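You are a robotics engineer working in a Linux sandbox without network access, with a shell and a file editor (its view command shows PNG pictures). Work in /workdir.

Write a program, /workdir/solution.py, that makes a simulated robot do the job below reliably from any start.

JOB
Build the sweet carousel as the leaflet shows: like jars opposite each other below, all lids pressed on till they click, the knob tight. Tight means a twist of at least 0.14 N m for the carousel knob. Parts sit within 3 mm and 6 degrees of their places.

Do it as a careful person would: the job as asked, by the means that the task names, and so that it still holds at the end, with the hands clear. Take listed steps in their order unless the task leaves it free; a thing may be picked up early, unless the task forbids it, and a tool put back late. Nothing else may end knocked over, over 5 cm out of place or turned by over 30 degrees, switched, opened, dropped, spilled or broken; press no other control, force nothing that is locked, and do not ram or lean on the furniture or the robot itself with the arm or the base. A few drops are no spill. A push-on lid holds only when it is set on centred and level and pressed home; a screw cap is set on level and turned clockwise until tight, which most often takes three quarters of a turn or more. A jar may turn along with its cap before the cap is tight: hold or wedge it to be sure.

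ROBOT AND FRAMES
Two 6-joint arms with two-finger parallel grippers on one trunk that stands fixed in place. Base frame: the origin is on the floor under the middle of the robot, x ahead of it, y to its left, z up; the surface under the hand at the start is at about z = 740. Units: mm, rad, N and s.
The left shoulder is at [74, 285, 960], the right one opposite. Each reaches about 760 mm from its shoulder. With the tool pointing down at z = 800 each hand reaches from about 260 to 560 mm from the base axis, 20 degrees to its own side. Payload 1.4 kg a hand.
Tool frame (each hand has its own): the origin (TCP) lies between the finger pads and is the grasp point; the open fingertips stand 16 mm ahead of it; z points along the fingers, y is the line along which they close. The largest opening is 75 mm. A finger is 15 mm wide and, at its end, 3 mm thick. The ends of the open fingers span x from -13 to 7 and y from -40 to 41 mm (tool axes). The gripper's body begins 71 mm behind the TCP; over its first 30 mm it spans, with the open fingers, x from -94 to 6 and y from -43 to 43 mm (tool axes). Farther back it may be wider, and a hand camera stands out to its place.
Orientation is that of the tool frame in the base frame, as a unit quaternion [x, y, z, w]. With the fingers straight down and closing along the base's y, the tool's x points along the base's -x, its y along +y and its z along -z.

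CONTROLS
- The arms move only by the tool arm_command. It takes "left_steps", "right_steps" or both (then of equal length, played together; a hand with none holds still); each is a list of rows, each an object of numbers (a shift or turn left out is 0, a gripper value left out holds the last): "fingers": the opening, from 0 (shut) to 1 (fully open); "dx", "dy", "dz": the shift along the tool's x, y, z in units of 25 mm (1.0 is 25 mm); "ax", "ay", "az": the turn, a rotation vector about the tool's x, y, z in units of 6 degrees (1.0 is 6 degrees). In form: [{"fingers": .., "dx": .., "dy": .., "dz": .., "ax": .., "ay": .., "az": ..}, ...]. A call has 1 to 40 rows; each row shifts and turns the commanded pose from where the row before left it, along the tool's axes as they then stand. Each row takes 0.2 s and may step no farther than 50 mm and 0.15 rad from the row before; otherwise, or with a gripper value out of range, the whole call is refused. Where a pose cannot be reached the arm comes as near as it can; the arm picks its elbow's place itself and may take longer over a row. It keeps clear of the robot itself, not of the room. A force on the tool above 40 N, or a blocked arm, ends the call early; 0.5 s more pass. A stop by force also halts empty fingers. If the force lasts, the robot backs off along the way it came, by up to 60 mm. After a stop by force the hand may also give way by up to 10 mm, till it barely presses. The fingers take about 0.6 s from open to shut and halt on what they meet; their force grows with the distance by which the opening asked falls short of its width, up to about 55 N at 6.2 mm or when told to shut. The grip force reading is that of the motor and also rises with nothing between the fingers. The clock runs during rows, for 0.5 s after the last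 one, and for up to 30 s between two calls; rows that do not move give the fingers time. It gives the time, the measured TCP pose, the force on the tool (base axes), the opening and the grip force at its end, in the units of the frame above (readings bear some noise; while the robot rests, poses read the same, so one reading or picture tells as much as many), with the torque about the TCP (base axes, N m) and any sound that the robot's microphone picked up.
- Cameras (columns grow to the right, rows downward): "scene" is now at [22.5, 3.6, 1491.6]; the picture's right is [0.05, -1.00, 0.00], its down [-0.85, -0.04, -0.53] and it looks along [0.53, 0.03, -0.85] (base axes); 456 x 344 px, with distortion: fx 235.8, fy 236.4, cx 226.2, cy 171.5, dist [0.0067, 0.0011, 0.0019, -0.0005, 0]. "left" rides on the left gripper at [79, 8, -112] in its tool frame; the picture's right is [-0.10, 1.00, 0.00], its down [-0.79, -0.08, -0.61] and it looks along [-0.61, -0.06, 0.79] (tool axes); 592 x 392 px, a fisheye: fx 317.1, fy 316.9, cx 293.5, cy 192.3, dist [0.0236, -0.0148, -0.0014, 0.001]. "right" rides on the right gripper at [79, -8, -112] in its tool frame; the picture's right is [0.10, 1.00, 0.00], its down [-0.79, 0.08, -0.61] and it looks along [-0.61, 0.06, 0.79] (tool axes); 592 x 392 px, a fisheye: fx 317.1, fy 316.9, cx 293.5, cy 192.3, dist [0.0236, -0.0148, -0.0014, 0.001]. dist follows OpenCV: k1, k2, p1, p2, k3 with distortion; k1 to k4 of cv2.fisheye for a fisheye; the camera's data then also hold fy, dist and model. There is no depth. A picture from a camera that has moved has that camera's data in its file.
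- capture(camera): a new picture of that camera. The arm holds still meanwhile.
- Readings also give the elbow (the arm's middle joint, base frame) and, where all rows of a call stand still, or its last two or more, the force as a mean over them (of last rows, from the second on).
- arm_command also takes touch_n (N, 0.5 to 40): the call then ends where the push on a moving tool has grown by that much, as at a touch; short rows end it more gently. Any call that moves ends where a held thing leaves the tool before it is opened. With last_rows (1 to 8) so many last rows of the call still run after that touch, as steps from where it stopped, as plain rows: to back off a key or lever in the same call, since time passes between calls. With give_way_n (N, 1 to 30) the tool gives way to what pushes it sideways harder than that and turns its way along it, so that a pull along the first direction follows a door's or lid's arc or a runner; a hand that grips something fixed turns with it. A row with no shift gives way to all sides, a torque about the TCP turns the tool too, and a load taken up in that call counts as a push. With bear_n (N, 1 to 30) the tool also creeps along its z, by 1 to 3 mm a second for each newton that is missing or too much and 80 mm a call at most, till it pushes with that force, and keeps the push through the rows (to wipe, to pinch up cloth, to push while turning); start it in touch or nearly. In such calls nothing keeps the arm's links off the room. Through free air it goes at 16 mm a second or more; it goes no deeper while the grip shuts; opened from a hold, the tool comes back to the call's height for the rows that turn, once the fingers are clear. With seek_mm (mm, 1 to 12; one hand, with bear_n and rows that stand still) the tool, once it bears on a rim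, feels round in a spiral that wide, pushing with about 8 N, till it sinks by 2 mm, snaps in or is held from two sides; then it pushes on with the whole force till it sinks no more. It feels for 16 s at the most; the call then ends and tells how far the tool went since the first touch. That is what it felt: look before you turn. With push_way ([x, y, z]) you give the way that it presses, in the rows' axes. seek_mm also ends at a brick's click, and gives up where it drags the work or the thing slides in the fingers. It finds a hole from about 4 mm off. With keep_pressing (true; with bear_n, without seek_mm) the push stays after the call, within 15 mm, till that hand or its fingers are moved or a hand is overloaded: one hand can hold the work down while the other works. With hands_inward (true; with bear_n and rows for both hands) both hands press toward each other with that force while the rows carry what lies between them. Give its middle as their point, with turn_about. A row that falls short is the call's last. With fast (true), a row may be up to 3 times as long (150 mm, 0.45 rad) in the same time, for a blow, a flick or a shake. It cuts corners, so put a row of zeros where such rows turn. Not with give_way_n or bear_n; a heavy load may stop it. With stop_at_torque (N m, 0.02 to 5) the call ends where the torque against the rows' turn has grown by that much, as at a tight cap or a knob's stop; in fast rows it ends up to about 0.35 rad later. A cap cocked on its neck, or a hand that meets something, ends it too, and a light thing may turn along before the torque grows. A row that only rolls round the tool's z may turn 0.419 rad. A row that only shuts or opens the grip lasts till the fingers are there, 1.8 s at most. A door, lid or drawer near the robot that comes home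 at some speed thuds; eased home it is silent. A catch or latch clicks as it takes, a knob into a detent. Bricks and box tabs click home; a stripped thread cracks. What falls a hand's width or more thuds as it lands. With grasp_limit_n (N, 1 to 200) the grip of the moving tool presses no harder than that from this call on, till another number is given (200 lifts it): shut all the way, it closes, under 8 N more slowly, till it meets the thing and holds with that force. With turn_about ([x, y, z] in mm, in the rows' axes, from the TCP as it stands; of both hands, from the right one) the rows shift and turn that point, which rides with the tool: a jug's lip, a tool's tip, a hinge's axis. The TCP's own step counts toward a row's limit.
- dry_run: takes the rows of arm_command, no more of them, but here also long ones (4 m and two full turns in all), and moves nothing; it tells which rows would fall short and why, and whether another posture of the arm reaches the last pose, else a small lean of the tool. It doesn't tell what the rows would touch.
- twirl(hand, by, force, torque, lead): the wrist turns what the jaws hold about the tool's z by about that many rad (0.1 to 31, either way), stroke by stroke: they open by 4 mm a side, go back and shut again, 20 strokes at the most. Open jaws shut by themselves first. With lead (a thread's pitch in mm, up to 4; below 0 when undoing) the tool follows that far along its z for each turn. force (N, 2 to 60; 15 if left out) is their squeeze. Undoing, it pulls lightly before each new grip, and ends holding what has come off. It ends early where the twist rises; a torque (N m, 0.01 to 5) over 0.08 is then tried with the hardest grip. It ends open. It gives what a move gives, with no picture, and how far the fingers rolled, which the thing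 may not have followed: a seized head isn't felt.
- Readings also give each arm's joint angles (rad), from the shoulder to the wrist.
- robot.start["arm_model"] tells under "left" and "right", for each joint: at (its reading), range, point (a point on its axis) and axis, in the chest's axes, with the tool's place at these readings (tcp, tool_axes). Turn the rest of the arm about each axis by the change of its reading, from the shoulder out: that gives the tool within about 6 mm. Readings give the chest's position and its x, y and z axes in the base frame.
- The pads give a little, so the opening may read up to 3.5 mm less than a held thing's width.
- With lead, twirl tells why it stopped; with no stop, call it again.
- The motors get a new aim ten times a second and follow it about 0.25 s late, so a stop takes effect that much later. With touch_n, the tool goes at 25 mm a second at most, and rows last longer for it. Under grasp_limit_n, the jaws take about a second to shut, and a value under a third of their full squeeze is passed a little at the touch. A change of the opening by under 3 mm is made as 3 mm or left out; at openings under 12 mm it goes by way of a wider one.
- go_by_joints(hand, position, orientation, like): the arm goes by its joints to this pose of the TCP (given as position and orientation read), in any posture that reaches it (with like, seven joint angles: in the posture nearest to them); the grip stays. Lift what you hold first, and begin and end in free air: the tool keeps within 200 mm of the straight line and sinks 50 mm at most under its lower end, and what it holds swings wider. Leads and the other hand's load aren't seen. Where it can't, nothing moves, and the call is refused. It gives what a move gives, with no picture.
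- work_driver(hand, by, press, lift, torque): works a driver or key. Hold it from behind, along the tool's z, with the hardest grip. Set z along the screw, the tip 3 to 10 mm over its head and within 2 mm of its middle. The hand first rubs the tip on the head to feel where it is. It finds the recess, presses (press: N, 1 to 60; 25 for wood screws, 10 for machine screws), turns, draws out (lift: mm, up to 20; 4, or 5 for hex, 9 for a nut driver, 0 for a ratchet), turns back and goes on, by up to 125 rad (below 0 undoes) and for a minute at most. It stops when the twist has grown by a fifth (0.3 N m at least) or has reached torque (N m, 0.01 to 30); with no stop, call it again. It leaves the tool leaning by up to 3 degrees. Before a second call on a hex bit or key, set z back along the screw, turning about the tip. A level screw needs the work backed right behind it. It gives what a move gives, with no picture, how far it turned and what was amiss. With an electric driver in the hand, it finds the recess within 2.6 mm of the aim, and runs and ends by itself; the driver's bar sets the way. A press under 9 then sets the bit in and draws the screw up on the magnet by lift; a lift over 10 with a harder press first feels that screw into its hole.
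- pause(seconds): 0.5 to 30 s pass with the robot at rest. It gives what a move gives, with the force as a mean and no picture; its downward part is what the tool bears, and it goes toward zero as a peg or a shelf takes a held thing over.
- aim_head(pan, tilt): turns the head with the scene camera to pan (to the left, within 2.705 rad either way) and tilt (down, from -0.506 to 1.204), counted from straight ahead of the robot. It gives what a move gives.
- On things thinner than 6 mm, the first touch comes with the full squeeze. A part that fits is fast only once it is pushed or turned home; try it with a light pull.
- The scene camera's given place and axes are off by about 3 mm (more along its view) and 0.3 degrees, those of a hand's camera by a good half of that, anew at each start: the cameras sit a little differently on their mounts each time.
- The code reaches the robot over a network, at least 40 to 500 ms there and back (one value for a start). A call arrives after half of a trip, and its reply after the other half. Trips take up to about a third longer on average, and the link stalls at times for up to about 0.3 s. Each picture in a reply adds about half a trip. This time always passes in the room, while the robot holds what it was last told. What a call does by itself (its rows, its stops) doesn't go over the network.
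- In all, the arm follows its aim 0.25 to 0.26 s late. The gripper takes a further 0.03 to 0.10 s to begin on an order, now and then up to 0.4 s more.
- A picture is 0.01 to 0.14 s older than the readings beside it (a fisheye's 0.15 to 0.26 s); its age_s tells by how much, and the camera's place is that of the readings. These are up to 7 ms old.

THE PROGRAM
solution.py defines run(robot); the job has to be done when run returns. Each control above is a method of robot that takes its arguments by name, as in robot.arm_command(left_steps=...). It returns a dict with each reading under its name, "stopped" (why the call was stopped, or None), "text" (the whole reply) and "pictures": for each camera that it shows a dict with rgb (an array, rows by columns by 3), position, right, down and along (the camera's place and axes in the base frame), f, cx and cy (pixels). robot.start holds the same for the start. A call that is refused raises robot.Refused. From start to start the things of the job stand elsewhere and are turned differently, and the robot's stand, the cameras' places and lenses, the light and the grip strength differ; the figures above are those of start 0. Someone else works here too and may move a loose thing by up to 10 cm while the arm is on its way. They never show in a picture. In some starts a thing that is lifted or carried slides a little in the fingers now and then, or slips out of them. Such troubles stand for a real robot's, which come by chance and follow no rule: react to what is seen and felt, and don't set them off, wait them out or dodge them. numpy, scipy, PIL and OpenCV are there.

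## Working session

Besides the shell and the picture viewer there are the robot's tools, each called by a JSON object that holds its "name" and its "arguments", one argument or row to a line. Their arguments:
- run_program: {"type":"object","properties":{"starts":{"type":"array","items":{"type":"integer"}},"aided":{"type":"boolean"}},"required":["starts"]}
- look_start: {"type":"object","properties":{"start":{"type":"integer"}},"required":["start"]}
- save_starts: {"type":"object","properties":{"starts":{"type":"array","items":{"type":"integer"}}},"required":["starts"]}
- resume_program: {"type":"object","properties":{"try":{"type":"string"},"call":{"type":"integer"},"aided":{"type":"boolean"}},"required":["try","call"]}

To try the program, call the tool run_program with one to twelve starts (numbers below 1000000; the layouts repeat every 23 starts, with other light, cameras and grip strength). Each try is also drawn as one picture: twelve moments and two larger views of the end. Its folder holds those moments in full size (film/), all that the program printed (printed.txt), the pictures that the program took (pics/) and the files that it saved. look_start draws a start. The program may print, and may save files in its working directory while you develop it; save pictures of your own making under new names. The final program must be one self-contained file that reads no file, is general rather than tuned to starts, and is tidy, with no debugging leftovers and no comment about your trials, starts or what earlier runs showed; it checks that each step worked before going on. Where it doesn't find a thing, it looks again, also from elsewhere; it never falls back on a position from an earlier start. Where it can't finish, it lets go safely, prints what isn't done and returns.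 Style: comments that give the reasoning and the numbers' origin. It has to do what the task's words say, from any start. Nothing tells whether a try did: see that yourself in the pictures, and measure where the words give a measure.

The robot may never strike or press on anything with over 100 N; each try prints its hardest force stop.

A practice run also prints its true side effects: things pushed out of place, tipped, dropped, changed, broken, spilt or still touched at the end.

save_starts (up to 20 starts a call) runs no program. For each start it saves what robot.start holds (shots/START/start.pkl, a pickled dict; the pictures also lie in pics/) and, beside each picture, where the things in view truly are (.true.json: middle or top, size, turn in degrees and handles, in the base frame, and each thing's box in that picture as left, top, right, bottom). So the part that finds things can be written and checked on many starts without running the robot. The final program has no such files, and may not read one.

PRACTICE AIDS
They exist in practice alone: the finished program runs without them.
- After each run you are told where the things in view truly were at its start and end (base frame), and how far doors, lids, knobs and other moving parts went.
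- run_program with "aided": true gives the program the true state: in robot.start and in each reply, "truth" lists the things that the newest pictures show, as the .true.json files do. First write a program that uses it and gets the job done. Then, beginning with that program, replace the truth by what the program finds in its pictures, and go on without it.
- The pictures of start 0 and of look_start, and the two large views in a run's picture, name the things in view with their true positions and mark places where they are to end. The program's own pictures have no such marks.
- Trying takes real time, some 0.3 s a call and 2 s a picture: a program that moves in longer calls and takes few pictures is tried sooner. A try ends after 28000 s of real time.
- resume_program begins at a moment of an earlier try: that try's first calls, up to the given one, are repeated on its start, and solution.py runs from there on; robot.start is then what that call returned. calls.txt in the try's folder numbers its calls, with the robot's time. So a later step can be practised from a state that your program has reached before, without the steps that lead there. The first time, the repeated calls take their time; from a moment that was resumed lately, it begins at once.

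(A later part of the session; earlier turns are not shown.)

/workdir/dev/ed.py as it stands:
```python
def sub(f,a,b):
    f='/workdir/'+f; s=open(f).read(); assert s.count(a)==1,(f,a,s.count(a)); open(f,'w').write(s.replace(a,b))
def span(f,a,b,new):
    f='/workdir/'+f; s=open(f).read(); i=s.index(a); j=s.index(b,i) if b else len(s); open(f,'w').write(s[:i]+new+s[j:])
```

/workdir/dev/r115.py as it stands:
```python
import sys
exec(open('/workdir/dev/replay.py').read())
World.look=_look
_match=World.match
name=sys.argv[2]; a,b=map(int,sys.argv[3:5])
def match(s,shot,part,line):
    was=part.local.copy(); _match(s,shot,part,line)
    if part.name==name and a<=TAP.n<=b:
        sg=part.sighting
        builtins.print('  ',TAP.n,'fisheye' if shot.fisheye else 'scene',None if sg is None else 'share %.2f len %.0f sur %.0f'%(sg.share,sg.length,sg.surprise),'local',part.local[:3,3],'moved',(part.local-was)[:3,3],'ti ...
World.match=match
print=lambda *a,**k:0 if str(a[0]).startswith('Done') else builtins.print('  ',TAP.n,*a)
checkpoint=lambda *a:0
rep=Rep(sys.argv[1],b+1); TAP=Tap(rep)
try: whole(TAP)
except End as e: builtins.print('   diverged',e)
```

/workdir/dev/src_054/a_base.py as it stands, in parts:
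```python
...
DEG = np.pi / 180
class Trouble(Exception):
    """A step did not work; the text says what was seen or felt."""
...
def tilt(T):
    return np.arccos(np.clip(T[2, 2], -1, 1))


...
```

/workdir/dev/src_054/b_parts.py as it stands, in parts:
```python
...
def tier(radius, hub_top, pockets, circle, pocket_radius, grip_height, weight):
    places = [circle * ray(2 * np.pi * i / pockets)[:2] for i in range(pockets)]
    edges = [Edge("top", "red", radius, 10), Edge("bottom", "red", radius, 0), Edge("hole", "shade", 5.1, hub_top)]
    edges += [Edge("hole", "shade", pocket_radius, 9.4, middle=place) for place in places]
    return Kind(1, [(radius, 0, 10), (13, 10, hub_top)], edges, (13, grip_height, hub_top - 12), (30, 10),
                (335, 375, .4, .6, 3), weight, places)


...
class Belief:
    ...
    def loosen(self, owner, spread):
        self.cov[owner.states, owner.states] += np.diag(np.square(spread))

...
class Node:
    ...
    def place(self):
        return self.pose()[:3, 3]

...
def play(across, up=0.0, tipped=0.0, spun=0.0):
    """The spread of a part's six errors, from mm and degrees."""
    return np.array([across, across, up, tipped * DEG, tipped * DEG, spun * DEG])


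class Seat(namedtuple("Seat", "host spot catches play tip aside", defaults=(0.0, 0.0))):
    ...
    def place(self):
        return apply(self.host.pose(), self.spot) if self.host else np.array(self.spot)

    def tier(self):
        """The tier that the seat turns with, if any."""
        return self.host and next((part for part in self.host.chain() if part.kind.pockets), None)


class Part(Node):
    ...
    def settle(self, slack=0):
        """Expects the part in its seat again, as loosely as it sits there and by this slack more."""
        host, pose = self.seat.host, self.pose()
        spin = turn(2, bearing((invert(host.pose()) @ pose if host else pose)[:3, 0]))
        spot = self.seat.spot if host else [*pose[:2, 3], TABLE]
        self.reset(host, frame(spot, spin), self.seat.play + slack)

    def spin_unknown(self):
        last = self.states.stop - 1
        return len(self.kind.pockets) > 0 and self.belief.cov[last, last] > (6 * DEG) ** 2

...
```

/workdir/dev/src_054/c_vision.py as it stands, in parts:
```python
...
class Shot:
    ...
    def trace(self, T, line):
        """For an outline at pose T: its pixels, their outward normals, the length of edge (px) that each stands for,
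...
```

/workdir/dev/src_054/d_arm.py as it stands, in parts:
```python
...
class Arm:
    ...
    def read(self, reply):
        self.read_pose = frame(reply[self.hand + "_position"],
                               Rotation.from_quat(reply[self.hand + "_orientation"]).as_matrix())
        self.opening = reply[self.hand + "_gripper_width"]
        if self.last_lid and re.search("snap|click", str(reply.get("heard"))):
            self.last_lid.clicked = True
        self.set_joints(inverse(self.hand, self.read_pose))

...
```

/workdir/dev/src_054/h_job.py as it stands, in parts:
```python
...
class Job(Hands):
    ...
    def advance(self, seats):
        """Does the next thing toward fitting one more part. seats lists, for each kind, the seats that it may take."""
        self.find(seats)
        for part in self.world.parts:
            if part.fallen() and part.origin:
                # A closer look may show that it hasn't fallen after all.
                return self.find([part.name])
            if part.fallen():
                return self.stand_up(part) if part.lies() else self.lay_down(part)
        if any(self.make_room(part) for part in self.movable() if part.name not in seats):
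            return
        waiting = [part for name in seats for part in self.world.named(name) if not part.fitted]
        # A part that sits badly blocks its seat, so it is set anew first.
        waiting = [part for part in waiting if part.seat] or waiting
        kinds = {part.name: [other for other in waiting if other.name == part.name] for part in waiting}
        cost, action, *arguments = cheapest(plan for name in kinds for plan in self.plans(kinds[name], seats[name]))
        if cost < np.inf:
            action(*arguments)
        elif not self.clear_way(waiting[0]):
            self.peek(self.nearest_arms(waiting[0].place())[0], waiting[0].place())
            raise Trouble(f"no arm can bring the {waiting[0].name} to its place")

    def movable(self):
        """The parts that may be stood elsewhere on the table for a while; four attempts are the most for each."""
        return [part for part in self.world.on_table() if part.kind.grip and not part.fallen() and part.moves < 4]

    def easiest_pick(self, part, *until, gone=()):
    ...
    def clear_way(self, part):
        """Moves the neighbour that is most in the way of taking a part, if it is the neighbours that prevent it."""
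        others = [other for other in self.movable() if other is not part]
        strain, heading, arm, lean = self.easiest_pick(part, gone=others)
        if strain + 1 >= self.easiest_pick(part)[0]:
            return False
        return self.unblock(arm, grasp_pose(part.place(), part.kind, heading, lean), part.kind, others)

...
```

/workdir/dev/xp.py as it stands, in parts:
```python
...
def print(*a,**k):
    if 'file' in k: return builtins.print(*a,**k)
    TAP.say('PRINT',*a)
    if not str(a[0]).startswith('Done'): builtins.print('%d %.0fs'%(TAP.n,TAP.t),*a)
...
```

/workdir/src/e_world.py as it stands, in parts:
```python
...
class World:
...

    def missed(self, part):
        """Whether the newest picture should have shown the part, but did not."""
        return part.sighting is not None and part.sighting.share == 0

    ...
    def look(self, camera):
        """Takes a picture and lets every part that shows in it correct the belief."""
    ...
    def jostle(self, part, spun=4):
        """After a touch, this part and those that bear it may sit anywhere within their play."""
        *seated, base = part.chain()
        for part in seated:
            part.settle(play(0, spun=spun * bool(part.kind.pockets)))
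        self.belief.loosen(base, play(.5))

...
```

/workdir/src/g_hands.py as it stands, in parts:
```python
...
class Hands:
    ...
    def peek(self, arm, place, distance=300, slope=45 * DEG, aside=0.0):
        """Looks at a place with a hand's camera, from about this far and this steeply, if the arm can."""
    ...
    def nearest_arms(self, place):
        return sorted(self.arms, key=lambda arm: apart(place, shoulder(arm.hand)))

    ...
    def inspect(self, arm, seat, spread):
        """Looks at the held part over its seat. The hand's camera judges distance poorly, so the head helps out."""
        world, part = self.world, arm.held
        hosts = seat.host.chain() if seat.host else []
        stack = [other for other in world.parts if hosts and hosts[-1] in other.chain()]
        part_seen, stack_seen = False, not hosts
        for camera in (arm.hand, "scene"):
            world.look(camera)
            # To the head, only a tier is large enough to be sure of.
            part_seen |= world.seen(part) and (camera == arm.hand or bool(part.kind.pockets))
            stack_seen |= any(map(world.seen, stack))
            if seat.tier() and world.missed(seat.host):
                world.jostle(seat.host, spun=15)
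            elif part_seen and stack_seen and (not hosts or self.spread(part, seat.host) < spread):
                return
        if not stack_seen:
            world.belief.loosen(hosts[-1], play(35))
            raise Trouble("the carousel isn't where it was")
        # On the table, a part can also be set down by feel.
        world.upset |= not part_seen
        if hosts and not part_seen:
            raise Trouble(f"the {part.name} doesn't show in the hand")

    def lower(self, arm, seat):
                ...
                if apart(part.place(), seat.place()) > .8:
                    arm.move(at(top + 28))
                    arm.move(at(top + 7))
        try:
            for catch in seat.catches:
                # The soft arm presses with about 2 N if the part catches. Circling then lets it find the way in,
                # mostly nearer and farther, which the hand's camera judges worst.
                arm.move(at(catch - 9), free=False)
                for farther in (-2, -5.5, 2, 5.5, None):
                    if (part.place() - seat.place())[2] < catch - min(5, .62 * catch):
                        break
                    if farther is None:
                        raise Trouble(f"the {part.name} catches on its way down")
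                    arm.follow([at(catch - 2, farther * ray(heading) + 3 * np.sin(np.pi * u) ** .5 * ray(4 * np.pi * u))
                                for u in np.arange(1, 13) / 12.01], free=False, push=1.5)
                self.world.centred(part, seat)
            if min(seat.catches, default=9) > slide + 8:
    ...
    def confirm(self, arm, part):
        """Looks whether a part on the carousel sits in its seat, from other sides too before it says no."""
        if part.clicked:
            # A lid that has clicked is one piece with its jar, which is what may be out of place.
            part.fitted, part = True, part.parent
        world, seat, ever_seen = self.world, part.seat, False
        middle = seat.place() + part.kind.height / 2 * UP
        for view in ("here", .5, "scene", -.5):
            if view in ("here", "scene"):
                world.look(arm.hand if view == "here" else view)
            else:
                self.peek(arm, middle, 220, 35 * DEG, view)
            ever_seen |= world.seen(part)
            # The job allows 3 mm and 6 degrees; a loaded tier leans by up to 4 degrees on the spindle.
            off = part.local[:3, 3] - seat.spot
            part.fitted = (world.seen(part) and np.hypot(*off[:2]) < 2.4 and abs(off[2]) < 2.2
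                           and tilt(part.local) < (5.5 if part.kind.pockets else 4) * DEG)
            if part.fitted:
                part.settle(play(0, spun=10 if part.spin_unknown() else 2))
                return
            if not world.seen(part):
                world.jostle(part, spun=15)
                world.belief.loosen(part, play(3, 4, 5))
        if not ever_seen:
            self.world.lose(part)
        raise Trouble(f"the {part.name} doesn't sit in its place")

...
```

```bash
cd /workdir && PYTHONPATH=dev python - <<'E'
from ed import *
sub('src/g_hands.py','''            # To the head, only a tier is large enough to be sure of.
            part_seen |= world.seen(part) and (camera == arm.hand or bool(part.kind.pockets))
''','''            part_seen |= world.seen_well(part, camera)
''')
sub('src/e_world.py','''    def missed(self, part):''','''    def seen_well(self, part, camera):
        """Against the clutter of the carousel, the head's camera can be sure of nothing smaller than a tier."""
        return self.seen(part) and (camera != "scene" or bool(part.kind.pockets))

    def missed(self, part):''')
span('src/g_hands.py','''            if view in ("here", "scene"):
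                world.look(arm.hand if view == "here" else view)''','''        if not ever_seen:''','''            camera = view if view == "scene" else arm.hand
            if view in ("here", "scene"):
                world.look(camera)
            else:
                self.peek(arm, middle, 220, 35 * DEG, view)
            seen, off = world.seen_well(part, camera), part.local[:3, 3] - seat.spot
            # The job allows 3 mm and 6 degrees; a loaded tier leans by up to 4 degrees on the spindle. Nothing can sink
            # below its seat, so a few millimetres of that only mean that a top's near edge was taken for its far one.
            part.fitted = (seen and np.hypot(*off[:2]) < 2.4 and -5 < off[2] < 2.2
                           and tilt(part.local) < (5.5 if part.kind.pockets else 4) * DEG)
            if part.fitted:
                part.settle(play(0, spun=10 if part.spin_unknown() else 2))
                return
            # The next view is left free to come to another result.
            if world.seen(part) or camera != "scene":
                if not world.seen(part):
                    world.jostle(part, spun=15)
            ever_seen |= seen
''')
E
grep -n "def span" -A8 dev/ed.py; sed -n '/def confirm/,/def free_spot/p' src/g_hands.py
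```

```text
3:def span(f,a,b,new):
4-    f='/workdir/'+f; s=open(f).read(); i=s.index(a); j=s.index(b,i) if b else len(s); open(f,'w').write(s[:i]+new+s[j:])
    def confirm(self, arm, part):
        """Looks whether a part on the carousel sits in its seat, from other sides too before it says no."""
        if part.clicked:
            # A lid that has clicked is one piece with its jar, which is what may be out of place.
            part.fitted, part = True, part.parent
        world, seat, ever_seen = self.world, part.seat, False
        middle = seat.place() + part.kind.height / 2 * UP
        for view in ("here", .5, "scene", -.5):
            camera = view if view == "scene" else arm.hand
            if view in ("here", "scene"):
                world.look(camera)
            else:
                self.peek(arm, middle, 220, 35 * DEG, view)
            seen, off = world.seen_well(part, camera), part.local[:3, 3] - seat.spot
            # The job allows 3 mm and 6 degrees; a loaded tier leans by up to 4 degrees on the spindle. Nothing can sink
            # below its seat, so a few millimetres of that only mean that a top's near edge was taken for its far one.
            part.fitted = (seen and np.hypot(*off[:2]) < 2.4 and -5 < off[2] < 2.2
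                           and tilt(part.local) < (5.5 if part.kind.pockets else 4) * DEG)
            if part.fitted:
                part.settle(play(0, spun=10 if part.spin_unknown() else 2))
                return
            # The next view is left free to come to another result.
            if world.seen(part) or camera != "scene":
                if not world.seen(part):
                    world.jostle(part, spun=15)
            ever_seen |= seen
        if not ever_seen:
            self.world.lose(part)
        raise Trouble(f"the {part.name} doesn't sit in its place")

    def free_spot(self, arm, part, hold, tip=0.0, taker=None, lean=None, shunned=()):
```

```bash
cd /workdir && PYTHONPATH=dev python - <<'E'
from ed import *
span('src/e_world.py','''    def seen_well(''','''    def missed(self, part):''','''    def seen_well(self, part, shot):
        """Against the clutter of the carousel, the head's camera can be sure of nothing smaller than a tier."""
        return self.seen(part) and (shot.camera is not self.scene or bool(part.kind.pockets))

''')
sub('src/g_hands.py','''            world.look(camera)
            part_seen |= world.seen_well(part, camera)
''','''            part_seen |= world.seen_well(part, world.look(camera))
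''')
span('src/g_hands.py','''            camera = view if view == "scene" else arm.hand''','''        if not ever_seen:''','''            if view in ("here", "scene"):
                shot = world.look(arm.hand if view == "here" else view)
            else:
                shot = self.peek(arm, middle, 220, 35 * DEG, view)
            seen, off = bool(shot) and world.seen_well(part, shot), part.local[:3, 3] - seat.spot
            # The job allows 3 mm and 6 degrees; a loaded tier leans by up to 4 degrees on the spindle. Nothing can sink
            # below its seat, so a few millimetres of that only mean that a top's near edge was taken for its far one.
            part.fitted = (seen and np.hypot(*off[:2]) < 2.4 and -5 < off[2] < 2.2
                           and tilt(part.local) < (5.5 if part.kind.pockets else 4) * DEG)
            if part.fitted:
                part.settle(play(0, spun=10 if part.spin_unknown() else 2))
                return
            ever_seen |= seen
            # The next view is left free to come to another result.
            if not world.seen(part):
                world.jostle(part, spun=15)
            world.belief.loosen(part, play(1.2, 2.2, 2.5) if world.seen(part) else play(3, 4, 5))
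''')
sub('src/h_job.py','''        elif not self.clear_way(waiting[0]):
            self.peek(self.nearest_arms(waiting[0].place())[0], waiting[0].place())
            raise Trouble(f"no arm can bring the {waiting[0].name} to its place")
''','''        elif not self.clear_way(waiting[0]):
            # All that is left is to look again, as it may have been misjudged.
            part, arm = waiting[0], self.nearest_arms(waiting[0].place())[0]
            if part.seat:
                return self.confirm(arm, part)
            self.peek(arm, part.place())
            raise Trouble(f"no arm can bring the {part.name} to its place")
''')
E
awk 'length>120' src/*.py
(OMP_NUM_THREADS=1 python dev/r115.py 054_start115 sleeve 290 300 > /tmp/a.txt 2>&1 &  OMP_NUM_THREADS=1 python dev/r115.py 054_start99 sleeve 335 350 > /tmp/b.txt 2>&1; wait); grep -v "^\[" /tmp/a.txt | tail -6; grep -v "^\[" /tmp/b.txt | tail
```

```text
   291 [291 631s]   lower [ 0.4 -0.  -0.3] hd -0 q3 1.74
   294 fisheye share 0.80 len 46 sur 2 local [-0.1  0.5 69.9] moved [-0.1  0.5 -3.1] tilt 0.5 sd [0.5 1.4 0.6 2.2 0.6 0. ] host z 740.0 err[ 3.1 -0.6 -2.6] t0
   294 [294 634s]   fitted ss0 [-0.1  0.5 -3.1] tilt 0.5 share 0.80 err[ 3.1 -0.6 -2.6] t0
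   294 [294 634s] bring left st0[366 173 740] 44 seat[534  -7 888]
   295 [295 638s]   reach left miss [-258.5 -325.2 -218.2] hd 0 down 44 q3 1.68 err[2.7 0.1 0. ] t0
   diverged (296, 'arm_command')
   337 fisheye share 0.84 len 193 sur 0 local [377.1 103.7 740. ] moved [0. 0. 0.] tilt 0.0 sd [1. 1. 0. 0. 0. 0.] host z 740.0 err[ 4.1 -1.3  0.5] t0
   339 fisheye share 0.79 len 167 sur 0 local [377.1 103.7 740. ] moved [-0. -0.  0.] tilt 0.0 sd [1. 1. 0. 0. 0. 0.] host z 740.0 err[ 4.1 -1.3  0.5] t0
   340 [340 773s]   reach left miss [1.9 0.2 1.5] hd 7 down 50 q3 2.63 err[ 4.1 -1.3  0.5] t0
   344 fisheye share 0.96 len 118 sur 1 local [39.5  0.2 44.2] moved [-0.3  0.2  0.4] tilt 0.2 sd [0.4 0.3 0.5 0.4 0.4 0.2] host z 989.2 err[ 4.4 -1.2  0.7] t0
   345 scene share 0.49 len 6 sur 0 local [39.5  0.2 44.2] moved [0. 0. 0.] tilt 0.2 sd [0.4 0.3 0.5 0.4 0.4 0.2] host z 989.2 err[ 4.4 -1.2  0.7] t0
   345 [345 781s]   inspect [ -0.7   1.  176.2] sd 0.83 tilt 0.2 err[ 4.4 -1.2  0.7] t0 err[ 4.2 -1.1  0.5] t0
   347 fisheye share 0.95 len 118 sur 0 local [39.6  0.2 44.2] moved [ 0.  -0.   0.1] tilt 24.6 sd [0.3 0.3 0.5 0.4 0.4 0.2] host z 980.1 err[ 3.9 -0.9  0.2] t25
   347 [347 786s]   inspect [-30.2   9.7 167.1] sd 0.54 tilt 24.6 err[ 3.9 -0.9  0.2] t25 err[ 4.2 -1.1  0.5] t0
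   347 [347 786s]   lower [-30.2   9.7 167.1] hd 0 q3 0.98
   diverged (348, 'arm_command')
```

```bash
cd /workdir && cat > dev/near.py <<'E'
import glob,re,collections,sys
c=collections.Counter(); P=collections.Counter()
for d in sorted(sum((glob.glob(f'/workdir/runs/{b}_*') for b in sys.argv[1:]),[])):
    T=open(d+'/trace.txt').read().split('\n'); held=None; wig=0; k=0
    for i,l in enumerate(T):
        w=l.split()
        if len(w)<3: continue
        if w[2]=='bring': held=w[4][:2]; wig=0; k=0
        if w[2]=='wiggle': wig+=1
        if w[2]=='in':
            c[held,k,wig]+=1
            if wig>=3: print(d[-12:],w[0],held,k,wig)
            wig=0; k+=1
        if w[2]=='PRINT' and w[3]!='Done': P[re.sub(r'(left|right) ','',re.sub(r'\d+','N',' '.join(w[3:])))[:110]]+=1
for h in sorted({k[:2] for k in c}): print(h,[c[(*h,w)] for w in range(5)])
for k,v in P.most_common(): print(v,k)
E
python dev/near.py 048 050 051 053 054
```

```text
/048_start62 [53 ww 1 3
/050_start73 [50 ww 1 3
/050_start75 [151 lj 0 3
/051_start72 [42 ww 1 3
053_start100 [80 lt 1 3
/053_start95 [314 ss 1 3
/053_start96 [46 ww 1 3
054_start105 [245 wl 0 3
054_start114 [307 ss 1 3
054_start116 [325 ss 1 3
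('bl', 0) [133, 26, 0, 0, 0]
('gj', 0) [115, 0, 0, 0, 0]
('kk', 0) [53, 1, 0, 0, 0]
('lj', 0) [113, 1, 0, 1, 0]
('lt', 0) [56, 4, 0, 0, 0]
('lt', 1) [27, 32, 0, 1, 0]
('mj', 0) [158, 3, 0, 0, 0]
('ss', 0) [57, 0, 0, 0, 0]
('ss', 1) [39, 15, 0, 3, 0]
('st', 0) [54, 0, 0, 0, 0]
('st', 1) [49, 5, 0, 0, 0]
('wl', 0) [191, 36, 0, 1, 0]
('ww', 0) [55, 5, 0, 0, 0]
('ww', 1) [33, 23, 0, 4, 0]
60 end
15 Trying again, as the arm was stopped: stopped in row N (hand): the held thing the tool; the commanded pose is 
10 Trying again, as no arm can bring the sleeve to its place.
7 Trying again, as the arm has no free way.
5 Trying again, as no arm can pick the fallen sleeve up.
5 Trying again, as can't find the grape jar.
5 Trying again, as no arm can bring the large tier to its place.
4 Trying again, as no arm can bring the mint jar to its place.
3 Trying again, as no arm can bring the small tier to its place.
2 Trying again, as the hand stopped short of the white lid.
2 Trying again, as the sleeve doesn't sit in its place.
2 GIVING UP no arm can bring the sleeve to its place
1 GIVING UP no arm can bring the mint jar to its place
1 Trying again, as the fingers closed to N mm on the sleeve.
1 GIVING UP no arm can pick the fallen sleeve up
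1 Trying again, as the mint jar doesn't sit in its place.
1 GIVING UP the arm has no free way
1 While clearing the hands: the arm has no free way.
1 Starting although it can't find the grape jar, blue lid.
1 Trying again, as can't find the grape jar, blue lid.
1 GIVING UP can't find the grape jar
1 Starting although it can't find the grape jar.
1 Starting although it can't find the white lid, knob, mint jar.
1 Trying again, as the large tier doesn't sit in its place.
1 Trying again, as can't find the mint jar.
1 GIVING UP no arm can bring the large tier to its place
```

```bash
cd /workdir && sed -i 's/for farther in (-2, -5.5, 2, 5.5, None):/for farther in (-2, 2, -5.5, 5.5, None):/' src/g_hands.py && grep -n "for farther" src/g_hands.py && ./build.sh t8 && rm -rf dev/src_055 && cp -r src dev/src_055
```

```text
306:                for farther in (-2, 2, -5.5, 5.5, None):
2710 solution.py
```

{"name": "run_program", "arguments": {
  "starts": [99,117,118,119,120,121,122,123,124,125,126,127],
  "aided": true
}}

```text
start 99: the program ran to its end; ended at 1516 s after 636 calls; force stops 0; side effects: none; picture: runs/055_start99/film.png
truly, at the start (base frame, mm): carousel foot middle [502.0, 162.0, 850.0], turned -85.0 degrees; nylon washer middle [292.0, 140.0, 744.0], turned 88.0 degrees; large carousel tier middle [418.0, 495.0, 755.0], turned -73.0 degrees; lemon drop jar middle [443.0, 22.0, 774.0], turned -167.0 degrees; grape drop jar middle [458.0, -82.0, 774.0], turned -166.0 degrees; lemon drop jar middle [567.0, -154.0, 774.0], turned -99.0 degrees; grape drop jar middle [533.0, -253.0, 774.0], turned 93.0 degrees; small carousel tier middle [312.0, 290.0, 770.0], turned -87.0 degrees; mint drop jar middle [555.0, 300.0, 768.0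], turned -49.0 degrees; mint drop jar middle [264.0, -71.0, 768.0], turned -167.0 degrees; mint drop jar middle [390.0, -197.0, 768.0], turned 68.0 degrees; spindle sleeve middle [373.0, 105.0, 777.0], turned -180.0 degrees; large jar lid middle [538.0, 9.0, 747.0], turned 89.0 degrees; large jar lid middle [531.0, -341.0, 747.0], turned -101.0 degrees; large jar lid middle [342.0, -66.0, 747.0], turned 21.0 degrees; large jar lid middle [249.0, -173.0, 747.0], turned -145.0 degrees
truly, at the end (base frame, mm): large carousel tier middle [503.0, 162.0, 798.0], turned -148.0 degrees; lemon drop jar middle [441.0, 176.0, 820.0], turned -150.0 degrees; grape drop jar middle [517.0, 223.0, 820.0], turned -137.0 degrees; grape drop jar middle [487.0, 100.0, 820.0], turned -177.0 degrees; small carousel tier middle [503.0, 162.0, 918.0], turned -26.0 degrees; mint drop jar middle [451.0, 174.0, 919.0], turned 32.0 degrees; mint drop jar middle [537.0, 202.0, 920.0], turned 61.0 degrees; mint drop jar middle [521.0, 113.0, 919.0], turned -146.0 degrees; large jar lid middle [441.0, 176.0, 853.0], turned 158.0 degrees; large jar lid middle [487.0, 100.0, 853.0], turned 126.0 degrees; large jar lid middle [517.0, 223.0, 854.0], turned 58.0 degrees; small jar lid middle [537.0, 202.0, 947.0], turned 160.0 degrees; small jar lid middle [521.0, 113.0, 946.0], turned 133.0 degrees; small jar lid middle [451.0, 174.0, 946.0], turned -143.0 degrees; carousel knob middle [502.0, 162.0, 965.0], turned -17.0 degrees
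636 1516s end

start 117: the program ran to its end; ended at 1415 s after 596 calls; force stops 0; side effects: none; picture: runs/055_start117/film.png
truly, at the start (base frame, mm): carousel foot middle [398.0, 98.0, 850.0], turned -91.0 degrees; nylon washer middle [515.0, 207.0, 744.0], turned 112.0 degrees; large carousel tier middle [390.0, 435.0, 755.0], turned -87.0 degrees; lemon drop jar middle [507.0, -40.0, 774.0], turned -126.0 degrees; grape drop jar middle [448.0, -137.0, 774.0], turned -86.0 degrees; lemon drop jar middle [333.0, -33.0, 774.0], turned 157.0 degrees; grape drop jar middle [469.0, -364.0, 774.0], turned -11.0 degrees; small carousel tier middle [275.0, 268.0, 770.0], turned -90.0 degrees; mint drop jar middle [300.0, -362.0, 768.0], turned 17.0 degrees; mint drop jar middle [353.0, -131.0, 768.0], turned -177.0 degrees; mint drop jar middle [424.0, -250.0, 768.0], turned 121.0 degrees; spindle sleeve middle [426.0, 240.0, 777.0], turned -176.0 degrees; large jar lid middle [271.0, 92.0, 747.0], turned -35.0 degrees; large jar lid middle [251.0, -234.0, 747.0], turned -151.0 degrees; large jar lid middle [506.0, -275.0, 747.0], turned 57.0 degrees; large jar lid middle [332.0, -236.0, 747.0], turned -129.0 degrees
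truly, at the end (base frame, mm): carousel foot middle [398.0, 98.0, 850.0], turned -91.0 degrees; large carousel tier middle [399.0, 98.0, 798.0], turned 175.0 degrees; lemon drop jar middle [357.0, 147.0, 820.0], turned -141.0 degrees; grape drop jar middle [349.0, 59.0, 820.0], turned -34.0 degrees; lemon drop jar middle [440.0, 51.0, 820.0], turned -150.0 degrees; grape drop jar middle [448.0, 140.0, 820.0], turned -140.0 degrees; small carousel tier middle [399.0, 99.0, 918.0], turned 40.0 degrees; mint drop jar middle [378.0, 147.0, 919.0], turned 64.0 degrees; mint drop jar middle [369.0, 56.0, 919.0], turned -48.0 degrees; mint drop jar middle [451.0, 95.0, 919.0], turned -24.0 degrees; spindle sleeve middle [398.0, 98.0, 850.0], turned 171.0 degrees; large jar lid middle [349.0, 59.0, 853.0], turned -174.0 degrees; large jar lid middle [448.0, 140.0, 854.0], turned -91.0 degrees; large jar lid middle [357.0, 147.0, 853.0], turned 91.0 degrees; small jar lid middle [378.0, 147.0, 946.0], turned -6.0 degrees; small jar lid middle [369.0, 56.0, 946.0], turned 149.0 degrees
596 1415s end

start 118: the program ran to its end; ended at 1610 s after 631 calls; force stops 0; side effects: none; picture: runs/055_start118/film.png
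truly, at the start (base frame, mm): carousel foot middle [510.0, 93.0, 850.0], turned -88.0 degrees; nylon washer middle [306.0, 11.0, 744.0], turned -45.0 degrees; large carousel tier middle [418.0, 506.0, 755.0], turned 83.0 degrees; lemon drop jar middle [503.0, -133.0, 774.0], turned 49.0 degrees; grape drop jar middle [595.0, -141.0, 774.0], turned -25.0 degrees; lemon drop jar middle [598.0, -240.0, 774.0], turned -69.0 degrees; grape drop jar middle [486.0, -358.0, 774.0], turned -95.0 degrees; small carousel tier middle [400.0, 280.0, 770.0], turned -84.0 degrees; mint drop jar middle [539.0, -48.0, 768.0], turned -94.0 degrees; mint drop jar middle [410.0, -219.0, 768.0], turned -158.0 degrees; mint drop jar middle [501.0, -255.0, 768.0], turned -138.0 degrees; spindle sleeve middle [676.0, 73.0, 777.0], turned -28.0 degrees; large jar lid middle [377.0, 126.0, 747.0], turned 54.0 degrees; large jar lid middle [404.0, -136.0, 747.0], turned 153.0 degrees; large jar lid middle [360.0, -302.0, 747.0], turned -67.0 degrees; large jar lid middle [309.0, -140.0, 747.0], turned 62.0 degrees
truly, at the end (base frame, mm): large carousel tier middle [511.0, 93.0, 798.0], turned 164.0 degrees; lemon drop jar middle [455.0, 61.0, 820.0], turned 173.0 degrees; grape drop jar middle [479.0, 149.0, 820.0], turned -148.0 degrees; small carousel tier middle [511.0, 93.0, 918.0], turned -34.0 degrees; mint drop jar middle [550.0, 127.0, 919.0], turned 123.0 degrees; mint drop jar middle [462.0, 111.0, 919.0], turned -46.0 degrees; mint drop jar middle [522.0, 41.0, 919.0], turned 26.0 degrees; large jar lid middle [479.0, 149.0, 853.0], turned -135.0 degrees; large jar lid middle [455.0, 61.0, 853.0], turned 54.0 degrees; small jar lid middle [522.0, 41.0, 947.0], turned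 33.0 degrees; small jar lid middle [462.0, 111.0, 946.0], turned 68.0 degrees; small jar lid middle [550.0, 127.0, 946.0], turned -83.0 degrees; carousel knob middle [510.0, 93.0, 965.0], turned 173.0 degrees
156 405s Trying again, as the right arm was stopped: stopped in row 6 (right hand): the held thing left the tool; the commanded pose is now the measured one.
631 1610s end

start 119: the program ran to its end; ended at 1428 s after 597 calls; force stops 0; side effects: none; picture: runs/055_start119/film.png
truly, at the start (base frame, mm): carousel foot middle [493.0, 33.0, 850.0], turned -83.0 degrees; nylon washer middle [296.0, 106.0, 744.0], turned -81.0 degrees; large carousel tier middle [383.0, 448.0, 755.0], turned 173.0 degrees; lemon drop jar middle [466.0, -118.0, 774.0], turned -90.0 degrees; grape drop jar middle [626.0, 32.0, 774.0], turned 99.0 degrees; lemon drop jar middle [375.0, -158.0, 774.0], turned 129.0 degrees; grape drop jar middle [538.0, -306.0, 774.0], turned -62.0 degrees; small carousel tier middle [336.0, 226.0, 770.0], turned -91.0 degrees; mint drop jar middle [543.0, -141.0, 768.0], turned -23.0 degrees; mint drop jar middle [460.0, -209.0, 768.0], turned -101.0 degrees; mint drop jar middle [418.0, -433.0, 768.0], turned -130.0 degrees; spindle sleeve middle [486.0, 182.0, 777.0], turned -131.0 degrees; large jar lid middle [239.0, -146.0, 747.0], turned 161.0 degrees; large jar lid middle [276.0, -234.0, 747.0], turned -167.0 degrees; large jar lid middle [500.0, -407.0, 747.0], turned -166.0 degrees; large jar lid middle [277.0, -308.0, 747.0], turned 44.0 degrees
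truly, at the end (base frame, mm): carousel foot middle [493.0, 33.0, 850.0], turned -84.0 degrees; large carousel tier middle [494.0, 33.0, 798.0], turned 164.0 degrees; lemon drop jar middle [550.0, 65.0, 820.0], turned 76.0 degrees; grape drop jar middle [463.0, 90.0, 820.0], turned 113.0 degrees; lemon drop jar middle [439.0, 2.0, 820.0], turned -163.0 degrees; grape drop jar middle [525.0, -21.0, 820.0], turned 11.0 degrees; small carousel tier middle [493.0, 34.0, 918.0], turned 26.0 degrees; mint drop jar middle [455.0, -1.0, 919.0], turned 72.0 degrees; mint drop jar middle [543.0, 17.0, 919.0], turned 101.0 degrees; mint drop jar middle [484.0, 85.0, 919.0], turned -129.0 degrees; spindle sleeve middle [493.0, 34.0, 850.0], turned -145.0 degrees; large jar lid middle [463.0, 90.0, 853.0], turned -79.0 degrees; large jar lid middle [550.0, 65.0, 853.0], turned 37.0 degrees; large jar lid middle [439.0, 2.0, 853.0], turned 18.0 degrees; small jar lid middle [543.0, 17.0, 946.0], turned 109.0 degrees; small jar lid middle [484.0, 85.0, 946.0], turned -114.0 degrees
597 1427s end

start 120: the program ran to its end; ended at 1462 s after 616 calls; force stops 0; side effects: none; picture: runs/055_start120/film.png
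truly, at the start (base frame, mm): carousel foot middle [577.0, 131.0, 850.0], turned -85.0 degrees; nylon washer middle [541.0, 268.0, 744.0], turned -108.0 degrees; large carousel tier middle [500.0, 548.0, 755.0], turned -11.0 degrees; lemon drop jar middle [760.0, 120.0, 774.0], turned 173.0 degrees; grape drop jar middle [651.0, -133.0, 774.0], turned -84.0 degrees; lemon drop jar middle [508.0, -308.0, 774.0], turned -53.0 degrees; grape drop jar middle [648.0, -284.0, 774.0], turned -95.0 degrees; small carousel tier middle [415.0, 325.0, 770.0], turned -88.0 degrees; mint drop jar middle [567.0, -2.0, 768.0], turned -101.0 degrees; mint drop jar middle [407.0, -258.0, 768.0], turned -152.0 degrees; mint drop jar middle [526.0, -198.0, 768.0], turned -174.0 degrees; spindle sleeve middle [610.0, -70.0, 777.0], turned -144.0 degrees; large jar lid middle [429.0, -133.0, 747.0], turned 130.0 degrees; large jar lid middle [331.0, -61.0, 747.0], turned -70.0 degrees; large jar lid middle [328.0, 25.0, 747.0], turned -174.0 degrees; large jar lid middle [404.0, 35.0, 747.0], turned -12.0 degrees
truly, at the end (base frame, mm): large carousel tier middle [578.0, 131.0, 798.0], turned -61.0 degrees; lemon drop jar middle [595.0, 191.0, 820.0], turned 168.0 degrees; lemon drop jar middle [560.0, 70.0, 820.0], turned 37.0 degrees; grape drop jar middle [517.0, 149.0, 820.0], turned -23.0 degrees; small carousel tier middle [578.0, 131.0, 918.0], turned 142.0 degrees; mint drop jar middle [535.0, 99.0, 919.0], turned -131.0 degrees; mint drop jar middle [626.0, 111.0, 919.0], turned 110.0 degrees; mint drop jar middle [572.0, 183.0, 919.0], turned 173.0 degrees; large jar lid middle [559.0, 70.0, 853.0], turned -103.0 degrees; large jar lid middle [517.0, 149.0, 853.0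], turned -47.0 degrees; small jar lid middle [626.0, 111.0, 947.0], turned -152.0 degrees; small jar lid middle [535.0, 99.0, 946.0], turned -71.0 degrees; small jar lid middle [572.0, 183.0, 947.0], turned 172.0 degrees; carousel knob middle [577.0, 131.0, 965.0], turned -65.0 degrees
616 1462s end

start 121: the program ran to its end; ended at 1569 s after 651 calls; force stops 0; side effects: none; picture: runs/055_start121/film.png
truly, at the start (base frame, mm): carousel foot middle [609.0, 93.0, 850.0], turned -88.0 degrees; nylon washer middle [633.0, 321.0, 744.0], turned -161.0 degrees; large carousel tier middle [513.0, 498.0, 755.0], turned 109.0 degrees; lemon drop jar middle [604.0, -44.0, 774.0], turned -155.0 degrees; grape drop jar middle [641.0, -141.0, 774.0], turned -102.0 degrees; lemon drop jar middle [655.0, -241.0, 774.0], turned -78.0 degrees; grape drop jar middle [662.0, -351.0, 774.0], turned -50.0 degrees; small carousel tier middle [416.0, 274.0, 770.0], turned -91.0 degrees; mint drop jar middle [555.0, -296.0, 768.0], turned -21.0 degrees; mint drop jar middle [530.0, -137.0, 768.0], turned -85.0 degrees; mint drop jar middle [546.0, -204.0, 768.0], turned -89.0 degrees; spindle sleeve middle [456.0, 27.0, 777.0], turned -36.0 degrees; large jar lid middle [426.0, 99.0, 747.0], turned -74.0 degrees; large jar lid middle [499.0, -60.0, 747.0], turned 110.0 degrees; large jar lid middle [408.0, -304.0, 747.0], turned 142.0 degrees; large jar lid middle [552.0, -407.0, 747.0], turned 128.0 degrees
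truly, at the end (base frame, mm): carousel foot middle [609.0, 93.0, 850.0], turned -88.0 degrees; large carousel tier middle [610.0, 93.0, 798.0], turned -59.0 degrees; lemon drop jar middle [595.0, 30.0, 820.0], turned -110.0 degrees; lemon drop jar middle [625.0, 154.0, 820.0], turned -165.0 degrees; grape drop jar middle [549.0, 109.0, 820.0], turned -74.0 degrees; small carousel tier middle [609.0, 92.0, 918.0], turned -163.0 degrees; mint drop jar middle [611.0, 40.0, 919.0], turned 85.0 degrees; mint drop jar middle [654.0, 119.0, 919.0], turned -165.0 degrees; mint drop jar middle [562.0, 116.0, 919.0], turned -90.0 degrees; large jar lid middle [595.0, 30.0, 854.0], turned 10.0 degrees; large jar lid middle [549.0, 109.0, 853.0], turned -155.0 degrees; large jar lid middle [625.0, 154.0, 853.0], turned 51.0 degrees; small jar lid middle [562.0, 116.0, 946.0], turned 20.0 degrees; small jar lid middle [611.0, 40.0, 947.0], turned 66.0 degrees; small jar lid middle [654.0, 119.0, 947.0], turned 178.0 degrees; carousel knob middle [609.0, 93.0, 965.0], turned -139.0 degrees
460 1116s Trying again, as the left arm was stopped: stopped in row 7 (left hand): the held thing left the tool; the commanded pose is now the measured one.
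651 1569s end

start 122: the program ran to its end; ended at 1543 s after 619 calls; force stops 0; side effects: none; picture: runs/055_start122/film.png
truly, at the start (base frame, mm): carousel foot middle [502.0, 162.0, 850.0], turned -85.0 degrees; nylon washer middle [292.0, 140.0, 744.0], turned 88.0 degrees; large carousel tier middle [418.0, 495.0, 755.0], turned -73.0 degrees; lemon drop jar middle [443.0, 22.0, 774.0], turned -167.0 degrees; grape drop jar middle [458.0, -82.0, 774.0], turned -166.0 degrees; lemon drop jar middle [567.0, -154.0, 774.0], turned -99.0 degrees; grape drop jar middle [533.0, -253.0, 774.0], turned 93.0 degrees; small carousel tier middle [312.0, 290.0, 770.0], turned -87.0 degrees; mint drop jar middle [555.0, 300.0, 768.0], turned -49.0 degrees; mint drop jar middle [264.0, -71.0, 768.0], turned -167.0 degrees; mint drop jar middle [390.0, -197.0, 768.0], turned 68.0 degrees; spindle sleeve middle [373.0, 105.0, 777.0], turned -180.0 degrees; large jar lid middle [538.0, 9.0, 747.0], turned 89.0 degrees; large jar lid middle [531.0, -341.0, 747.0], turned -101.0 degrees; large jar lid middle [342.0, -66.0, 747.0], turned 21.0 degrees; large jar lid middle [249.0, -173.0, 747.0], turned -145.0 degrees
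truly, at the end (base frame, mm): large carousel tier middle [503.0, 162.0, 798.0], turned -150.0 degrees; lemon drop jar middle [485.0, 101.0, 820.0], turned -112.0 degrees; grape drop jar middle [442.0, 179.0, 820.0], turned -131.0 degrees; lemon drop jar middle [520.0, 223.0, 820.0], turned -59.0 degrees; small carousel tier middle [503.0, 162.0, 918.0], turned -27.0 degrees; mint drop jar middle [520.0, 113.0, 919.0], turned 33.0 degrees; mint drop jar middle [539.0, 202.0, 919.0], turned 57.0 degrees; mint drop jar middle [452.0, 174.0, 919.0], turned 175.0 degrees; large jar lid middle [485.0, 101.0, 853.0], turned 163.0 degrees; large jar lid middle [520.0, 223.0, 854.0], turned -92.0 degrees; large jar lid middle [442.0, 179.0, 853.0], turned 166.0 degrees; small jar lid middle [539.0, 202.0, 947.0], turned 157.0 degrees; small jar lid middle [520.0, 113.0, 946.0], turned 124.0 degrees; small jar lid middle [452.0, 174.0, 946.0], turned -85.0 degrees; carousel knob middle [502.0, 162.0, 965.0], turned -17.0 degrees
619 1543s end

start 123: the program ran to its end; ended at 1320 s after 582 calls; force stops 0; side effects: none; picture: runs/055_start123/film.png
truly, at the start (base frame, mm): carousel foot middle [496.0, 92.0, 850.0], turned -90.0 degrees; nylon washer middle [365.0, 24.0, 744.0], turned -129.0 degrees; large carousel tier middle [458.0, 442.0, 755.0], turned -82.0 degrees; lemon drop jar middle [539.0, -41.0, 774.0], turned -97.0 degrees; grape drop jar middle [564.0, -152.0, 774.0], turned -105.0 degrees; lemon drop jar middle [527.0, -241.0, 774.0], turned 127.0 degrees; grape drop jar middle [532.0, -368.0, 774.0], turned 166.0 degrees; small carousel tier middle [325.0, 268.0, 770.0], turned -90.0 degrees; mint drop jar middle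 [450.0, -56.0, 768.0], turned 123.0 degrees; mint drop jar middle [446.0, -187.0, 768.0], turned -17.0 degrees; mint drop jar middle [348.0, -80.0, 768.0], turned 172.0 degrees; spindle sleeve middle [464.0, 210.0, 777.0], turned 120.0 degrees; large jar lid middle [246.0, -127.0, 747.0], turned -180.0 degrees; large jar lid middle [251.0, 127.0, 747.0], turned -34.0 degrees; large jar lid middle [235.0, -35.0, 747.0], turned -80.0 degrees; large jar lid middle [442.0, -278.0, 747.0], turned -101.0 degrees
truly, at the end (base frame, mm): carousel foot middle [496.0, 92.0, 850.0], turned -90.0 degrees; large carousel tier middle [497.0, 92.0, 798.0], turned -156.0 degrees; lemon drop jar middle [520.0, 151.0, 821.0], turned 105.0 degrees; grape drop jar middle [555.0, 69.0, 820.0], turned 61.0 degrees; lemon drop jar middle [473.0, 33.0, 820.0], turned -140.0 degrees; grape drop jar middle [438.0, 115.0, 820.0], turned 178.0 degrees; small carousel tier middle [496.0, 92.0, 918.0], turned 30.0 degrees; mint drop jar middle [484.0, 143.0, 919.0], turned 69.0 degrees; mint drop jar middle [548.0, 80.0, 919.0], turned -175.0 degrees; mint drop jar middle [460.0, 55.0, 919.0], turned -60.0 degrees; spindle sleeve middle [496.0, 92.0, 850.0], turned 142.0 degrees; large jar lid middle [520.0, 151.0, 854.0], turned 60.0 degrees; large jar lid middle [473.0, 33.0, 853.0], turned 138.0 degrees; large jar lid middle [438.0, 115.0, 853.0], turned 73.0 degrees; small jar lid middle [548.0, 80.0, 947.0], turned -51.0 degrees; small jar lid middle [484.0, 143.0, 947.0], turned -74.0 degrees
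582 1320s end

start 124: the program ran to its end; ended at 1524 s after 604 calls; force stops 0; side effects: none; picture: runs/055_start124/film.png
truly, at the start (base frame, mm): carousel foot middle [553.0, 153.0, 850.0], turned -89.0 degrees; nylon washer middle [547.0, 353.0, 744.0], turned -149.0 degrees; large carousel tier middle [414.0, 558.0, 755.0], turned -88.0 degrees; lemon drop jar middle [593.0, 0.0, 774.0], turned -111.0 degrees; grape drop jar middle [604.0, -90.0, 774.0], turned -83.0 degrees; lemon drop jar middle [523.0, -102.0, 774.0], turned 1.0 degrees; grape drop jar middle [489.0, -341.0, 774.0], turned -4.0 degrees; small carousel tier middle [420.0, 348.0, 770.0], turned -92.0 degrees; mint drop jar middle [423.0, 25.0, 768.0], turned 37.0 degrees; mint drop jar middle [357.0, 137.0, 768.0], turned 81.0 degrees; mint drop jar middle [538.0, -240.0, 768.0], turned 36.0 degrees; spindle sleeve middle [321.0, 27.0, 777.0], turned -162.0 degrees; large jar lid middle [373.0, -216.0, 747.0], turned 98.0 degrees; large jar lid middle [313.0, -307.0, 747.0], turned -35.0 degrees; large jar lid middle [366.0, -71.0, 747.0], turned 124.0 degrees; large jar lid middle [399.0, -283.0, 747.0], turned -91.0 degrees
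truly, at the end (base frame, mm): large carousel tier middle [554.0, 153.0, 798.0], turned -148.0 degrees; grape drop jar middle [568.0, 214.0, 821.0], turned -81.0 degrees; lemon drop jar middle [492.0, 168.0, 820.0], turned 46.0 degrees; grape drop jar middle [538.0, 90.0, 820.0], turned 88.0 degrees; small carousel tier middle [554.0, 153.0, 918.0], turned -26.0 degrees; mint drop jar middle [572.0, 104.0, 919.0], turned -161.0 degrees; mint drop jar middle [502.0, 165.0, 919.0], turned 169.0 degrees; mint drop jar middle [588.0, 193.0, 920.0], turned -47.0 degrees; large jar lid middle [568.0, 214.0, 854.0], turned -86.0 degrees; large jar lid middle [538.0, 90.0, 853.0], turned -121.0 degrees; large jar lid middle [492.0, 168.0, 853.0], turned 75.0 degrees; small jar lid middle [502.0, 165.0, 946.0], turned 111.0 degrees; small jar lid middle [572.0, 104.0, 946.0], turned -43.0 degrees; small jar lid middle [588.0, 193.0, 947.0], turned -119.0 degrees; carousel knob middle [553.0, 153.0, 965.0], turned -9.0 degrees
604 1524s end

start 125: the program ran to its end; ended at 1307 s after 566 calls; force stops 0; side effects: none; picture: runs/055_start125/film.png
truly, at the start (base frame, mm): carousel foot middle [470.0, 50.0, 850.0], turned -90.0 degrees; nylon washer middle [315.0, 95.0, 744.0], turned 76.0 degrees; large carousel tier middle [422.0, 396.0, 755.0], turned -73.0 degrees; lemon drop jar middle [555.0, -83.0, 774.0], turned -97.0 degrees; grape drop jar middle [424.0, -413.0, 774.0], turned -140.0 degrees; lemon drop jar middle [493.0, -260.0, 774.0], turned 6.0 degrees; grape drop jar middle [455.0, -76.0, 774.0], turned -101.0 degrees; small carousel tier middle [325.0, 218.0, 770.0], turned -90.0 degrees; mint drop jar middle [431.0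, -168.0, 768.0], turned 91.0 degrees; mint drop jar middle [672.0, 60.0, 768.0], turned 70.0 degrees; mint drop jar middle [563.0, -388.0, 768.0], turned -35.0 degrees; spindle sleeve middle [301.0, -12.0, 777.0], turned -123.0 degrees; large jar lid middle [222.0, 29.0, 747.0], turned 54.0 degrees; large jar lid middle [252.0, -234.0, 747.0], turned -116.0 degrees; large jar lid middle [376.0, -324.0, 747.0], turned -178.0 degrees; large jar lid middle [282.0, -120.0, 747.0], turned -10.0 degrees
truly, at the end (base frame, mm): carousel foot middle [470.0, 50.0, 850.0], turned -90.0 degrees; large carousel tier middle [471.0, 50.0, 798.0], turned -84.0 degrees; lemon drop jar middle [511.0, 100.0, 821.0], turned 105.0 degrees; grape drop jar middle [520.0, 11.0, 820.0], turned -84.0 degrees; lemon drop jar middle [430.0, -1.0, 820.0], turned -27.0 degrees; grape drop jar middle [421.0, 89.0, 820.0], turned 110.0 degrees; small carousel tier middle [471.0, 50.0, 918.0], turned -83.0 degrees; mint drop jar middle [452.0, 98.0, 919.0], turned 96.0 degrees; mint drop jar middle [523.0, 44.0, 919.0], turned -19.0 degrees; mint drop jar middle [439.0, 9.0, 919.0], turned 14.0 degrees; spindle sleeve middle [470.0, 50.0, 850.0], turned -138.0 degrees; large jar lid middle [430.0, -1.0, 853.0], turned -169.0 degrees; large jar lid middle [421.0, 89.0, 854.0], turned 86.0 degrees; large jar lid middle [511.0, 100.0, 854.0], turned 64.0 degrees; small jar lid middle [452.0, 98.0, 947.0], turned -24.0 degrees; small jar lid middle [523.0, 44.0, 947.0], turned -83.0 degrees
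566 1307s end

start 126: the program ran to its end; ended at 1416 s after 596 calls; force stops 0; side effects: none; picture: runs/055_start126/film.png
truly, at the start (base frame, mm): carousel foot middle [403.0, 474.0, 850.0], turned -45.0 degrees; nylon washer middle [353.0, 241.0, 744.0], turned -66.0 degrees; large carousel tier middle [101.0, 752.0, 755.0], turned 21.0 degrees; lemon drop jar middle [598.0, 422.0, 774.0], turned -129.0 degrees; grape drop jar middle [498.0, 304.0, 774.0], turned -113.0 degrees; lemon drop jar middle [655.0, 314.0, 774.0], turned -39.0 degrees; grape drop jar middle [661.0, 114.0, 774.0], turned -109.0 degrees; small carousel tier middle [190.0, 510.0, 770.0], turned -41.0 degrees; mint drop jar middle [506.0, 561.0, 768.0], turned -130.0 degrees; mint drop jar middle [741.0, 266.0, 768.0], turned -125.0 degrees; mint drop jar middle [573.0, 345.0, 768.0], turned -54.0 degrees; spindle sleeve middle [521.0, 437.0, 777.0], turned 39.0 degrees; large jar lid middle [403.0, 206.0, 747.0], turned -131.0 degrees; large jar lid middle [293.0, 398.0, 747.0], turned -146.0 degrees; large jar lid middle [587.0, 230.0, 747.0], turned 21.0 degrees; large jar lid middle [449.0, 119.0, 747.0], turned -14.0 degrees
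truly, at the end (base frame, mm): carousel foot middle [403.0, 474.0, 850.0], turned -45.0 degrees; large carousel tier middle [404.0, 474.0, 798.0], turned -104.0 degrees; grape drop jar middle [369.0, 528.0, 820.0], turned -97.0 degrees; lemon drop jar middle [348.0, 441.0, 820.0], turned -51.0 degrees; grape drop jar middle [436.0, 419.0, 820.0], turned 53.0 degrees; small carousel tier middle [404.0, 474.0, 918.0], turned 46.0 degrees; mint drop jar middle [379.0, 428.0, 919.0], turned -56.0 degrees; mint drop jar middle [378.0, 519.0, 919.0], turned -159.0 degrees; mint drop jar middle [456.0, 476.0, 919.0], turned 175.0 degrees; large jar lid middle [348.0, 441.0, 853.0], turned 1.0 degrees; large jar lid middle [369.0, 528.0, 854.0], turned -174.0 degrees; large jar lid middle [436.0, 419.0, 853.0], turned 166.0 degrees; small jar lid middle [456.0, 476.0, 946.0], turned 6.0 degrees; small jar lid middle [379.0, 428.0, 946.0], turned 61.0 degrees; small jar lid middle [378.0, 519.0, 947.0], turned -65.0 degrees; carousel knob middle [403.0, 474.0, 965.0], turned -156.0 degrees
596 1416s end

start 127: the program ran to its end; ended at 1405 s after 632 calls; force stops 0; side effects: none; picture: runs/055_start127/film.png
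truly, at the start (base frame, mm): carousel foot middle [547.0, 164.0, 850.0], turned -93.0 degrees; nylon washer middle [553.0, -79.0, 744.0], turned -2.0 degrees; large carousel tier middle [523.0, 490.0, 755.0], turned -82.0 degrees; lemon drop jar middle [615.0, 28.0, 774.0], turned -83.0 degrees; grape drop jar middle [526.0, 6.0, 774.0], turned -178.0 degrees; lemon drop jar middle [380.0, -214.0, 774.0], turned -170.0 degrees; grape drop jar middle [605.0, -159.0, 774.0], turned 70.0 degrees; small carousel tier middle [359.0, 303.0, 770.0], turned -93.0 degrees; mint drop jar middle [290.0, 12.0, 768.0], turned 94.0 degrees; mint drop jar middle [525.0, -244.0, 768.0], turned -79.0 degrees; mint drop jar middle [508.0, -164.0, 768.0], turned -160.0 degrees; spindle sleeve middle [688.0, 172.0, 777.0], turned -43.0 degrees; large jar lid middle [436.0, 39.0, 747.0], turned 39.0 degrees; large jar lid middle [401.0, 165.0, 747.0], turned -108.0 degrees; large jar lid middle [400.0, -48.0, 747.0], turned -95.0 degrees; large jar lid middle [614.0, -257.0, 747.0], turned -163.0 degrees
truly, at the end (base frame, mm): large carousel tier middle [548.0, 164.0, 798.0], turned -146.0 degrees; lemon drop jar middle [561.0, 226.0, 821.0], turned -133.0 degrees; grape drop jar middle [486.0, 177.0, 820.0], turned -147.0 degrees; lemon drop jar middle [535.0, 100.0, 820.0], turned -100.0 degrees; small carousel tier middle [548.0, 165.0, 918.0], turned -24.0 degrees; mint drop jar middle [567.0, 116.0, 919.0], turned -84.0 degrees; mint drop jar middle [581.0, 206.0, 920.0], turned -159.0 degrees; mint drop jar middle [495.0, 175.0, 919.0], turned -47.0 degrees; large jar lid middle [535.0, 100.0, 853.0], turned 150.0 degrees; large jar lid middle [486.0, 177.0, 853.0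], turned 2.0 degrees; large jar lid middle [561.0, 226.0, 854.0], turned 117.0 degrees; small jar lid middle [567.0, 116.0, 946.0], turned -48.0 degrees; small jar lid middle [495.0, 175.0, 946.0], turned 114.0 degrees; small jar lid middle [581.0, 205.0, 947.0], turned 147.0 degrees; carousel knob middle [547.0, 164.0, 965.0], turned -95.0 degrees
632 1405s end
```

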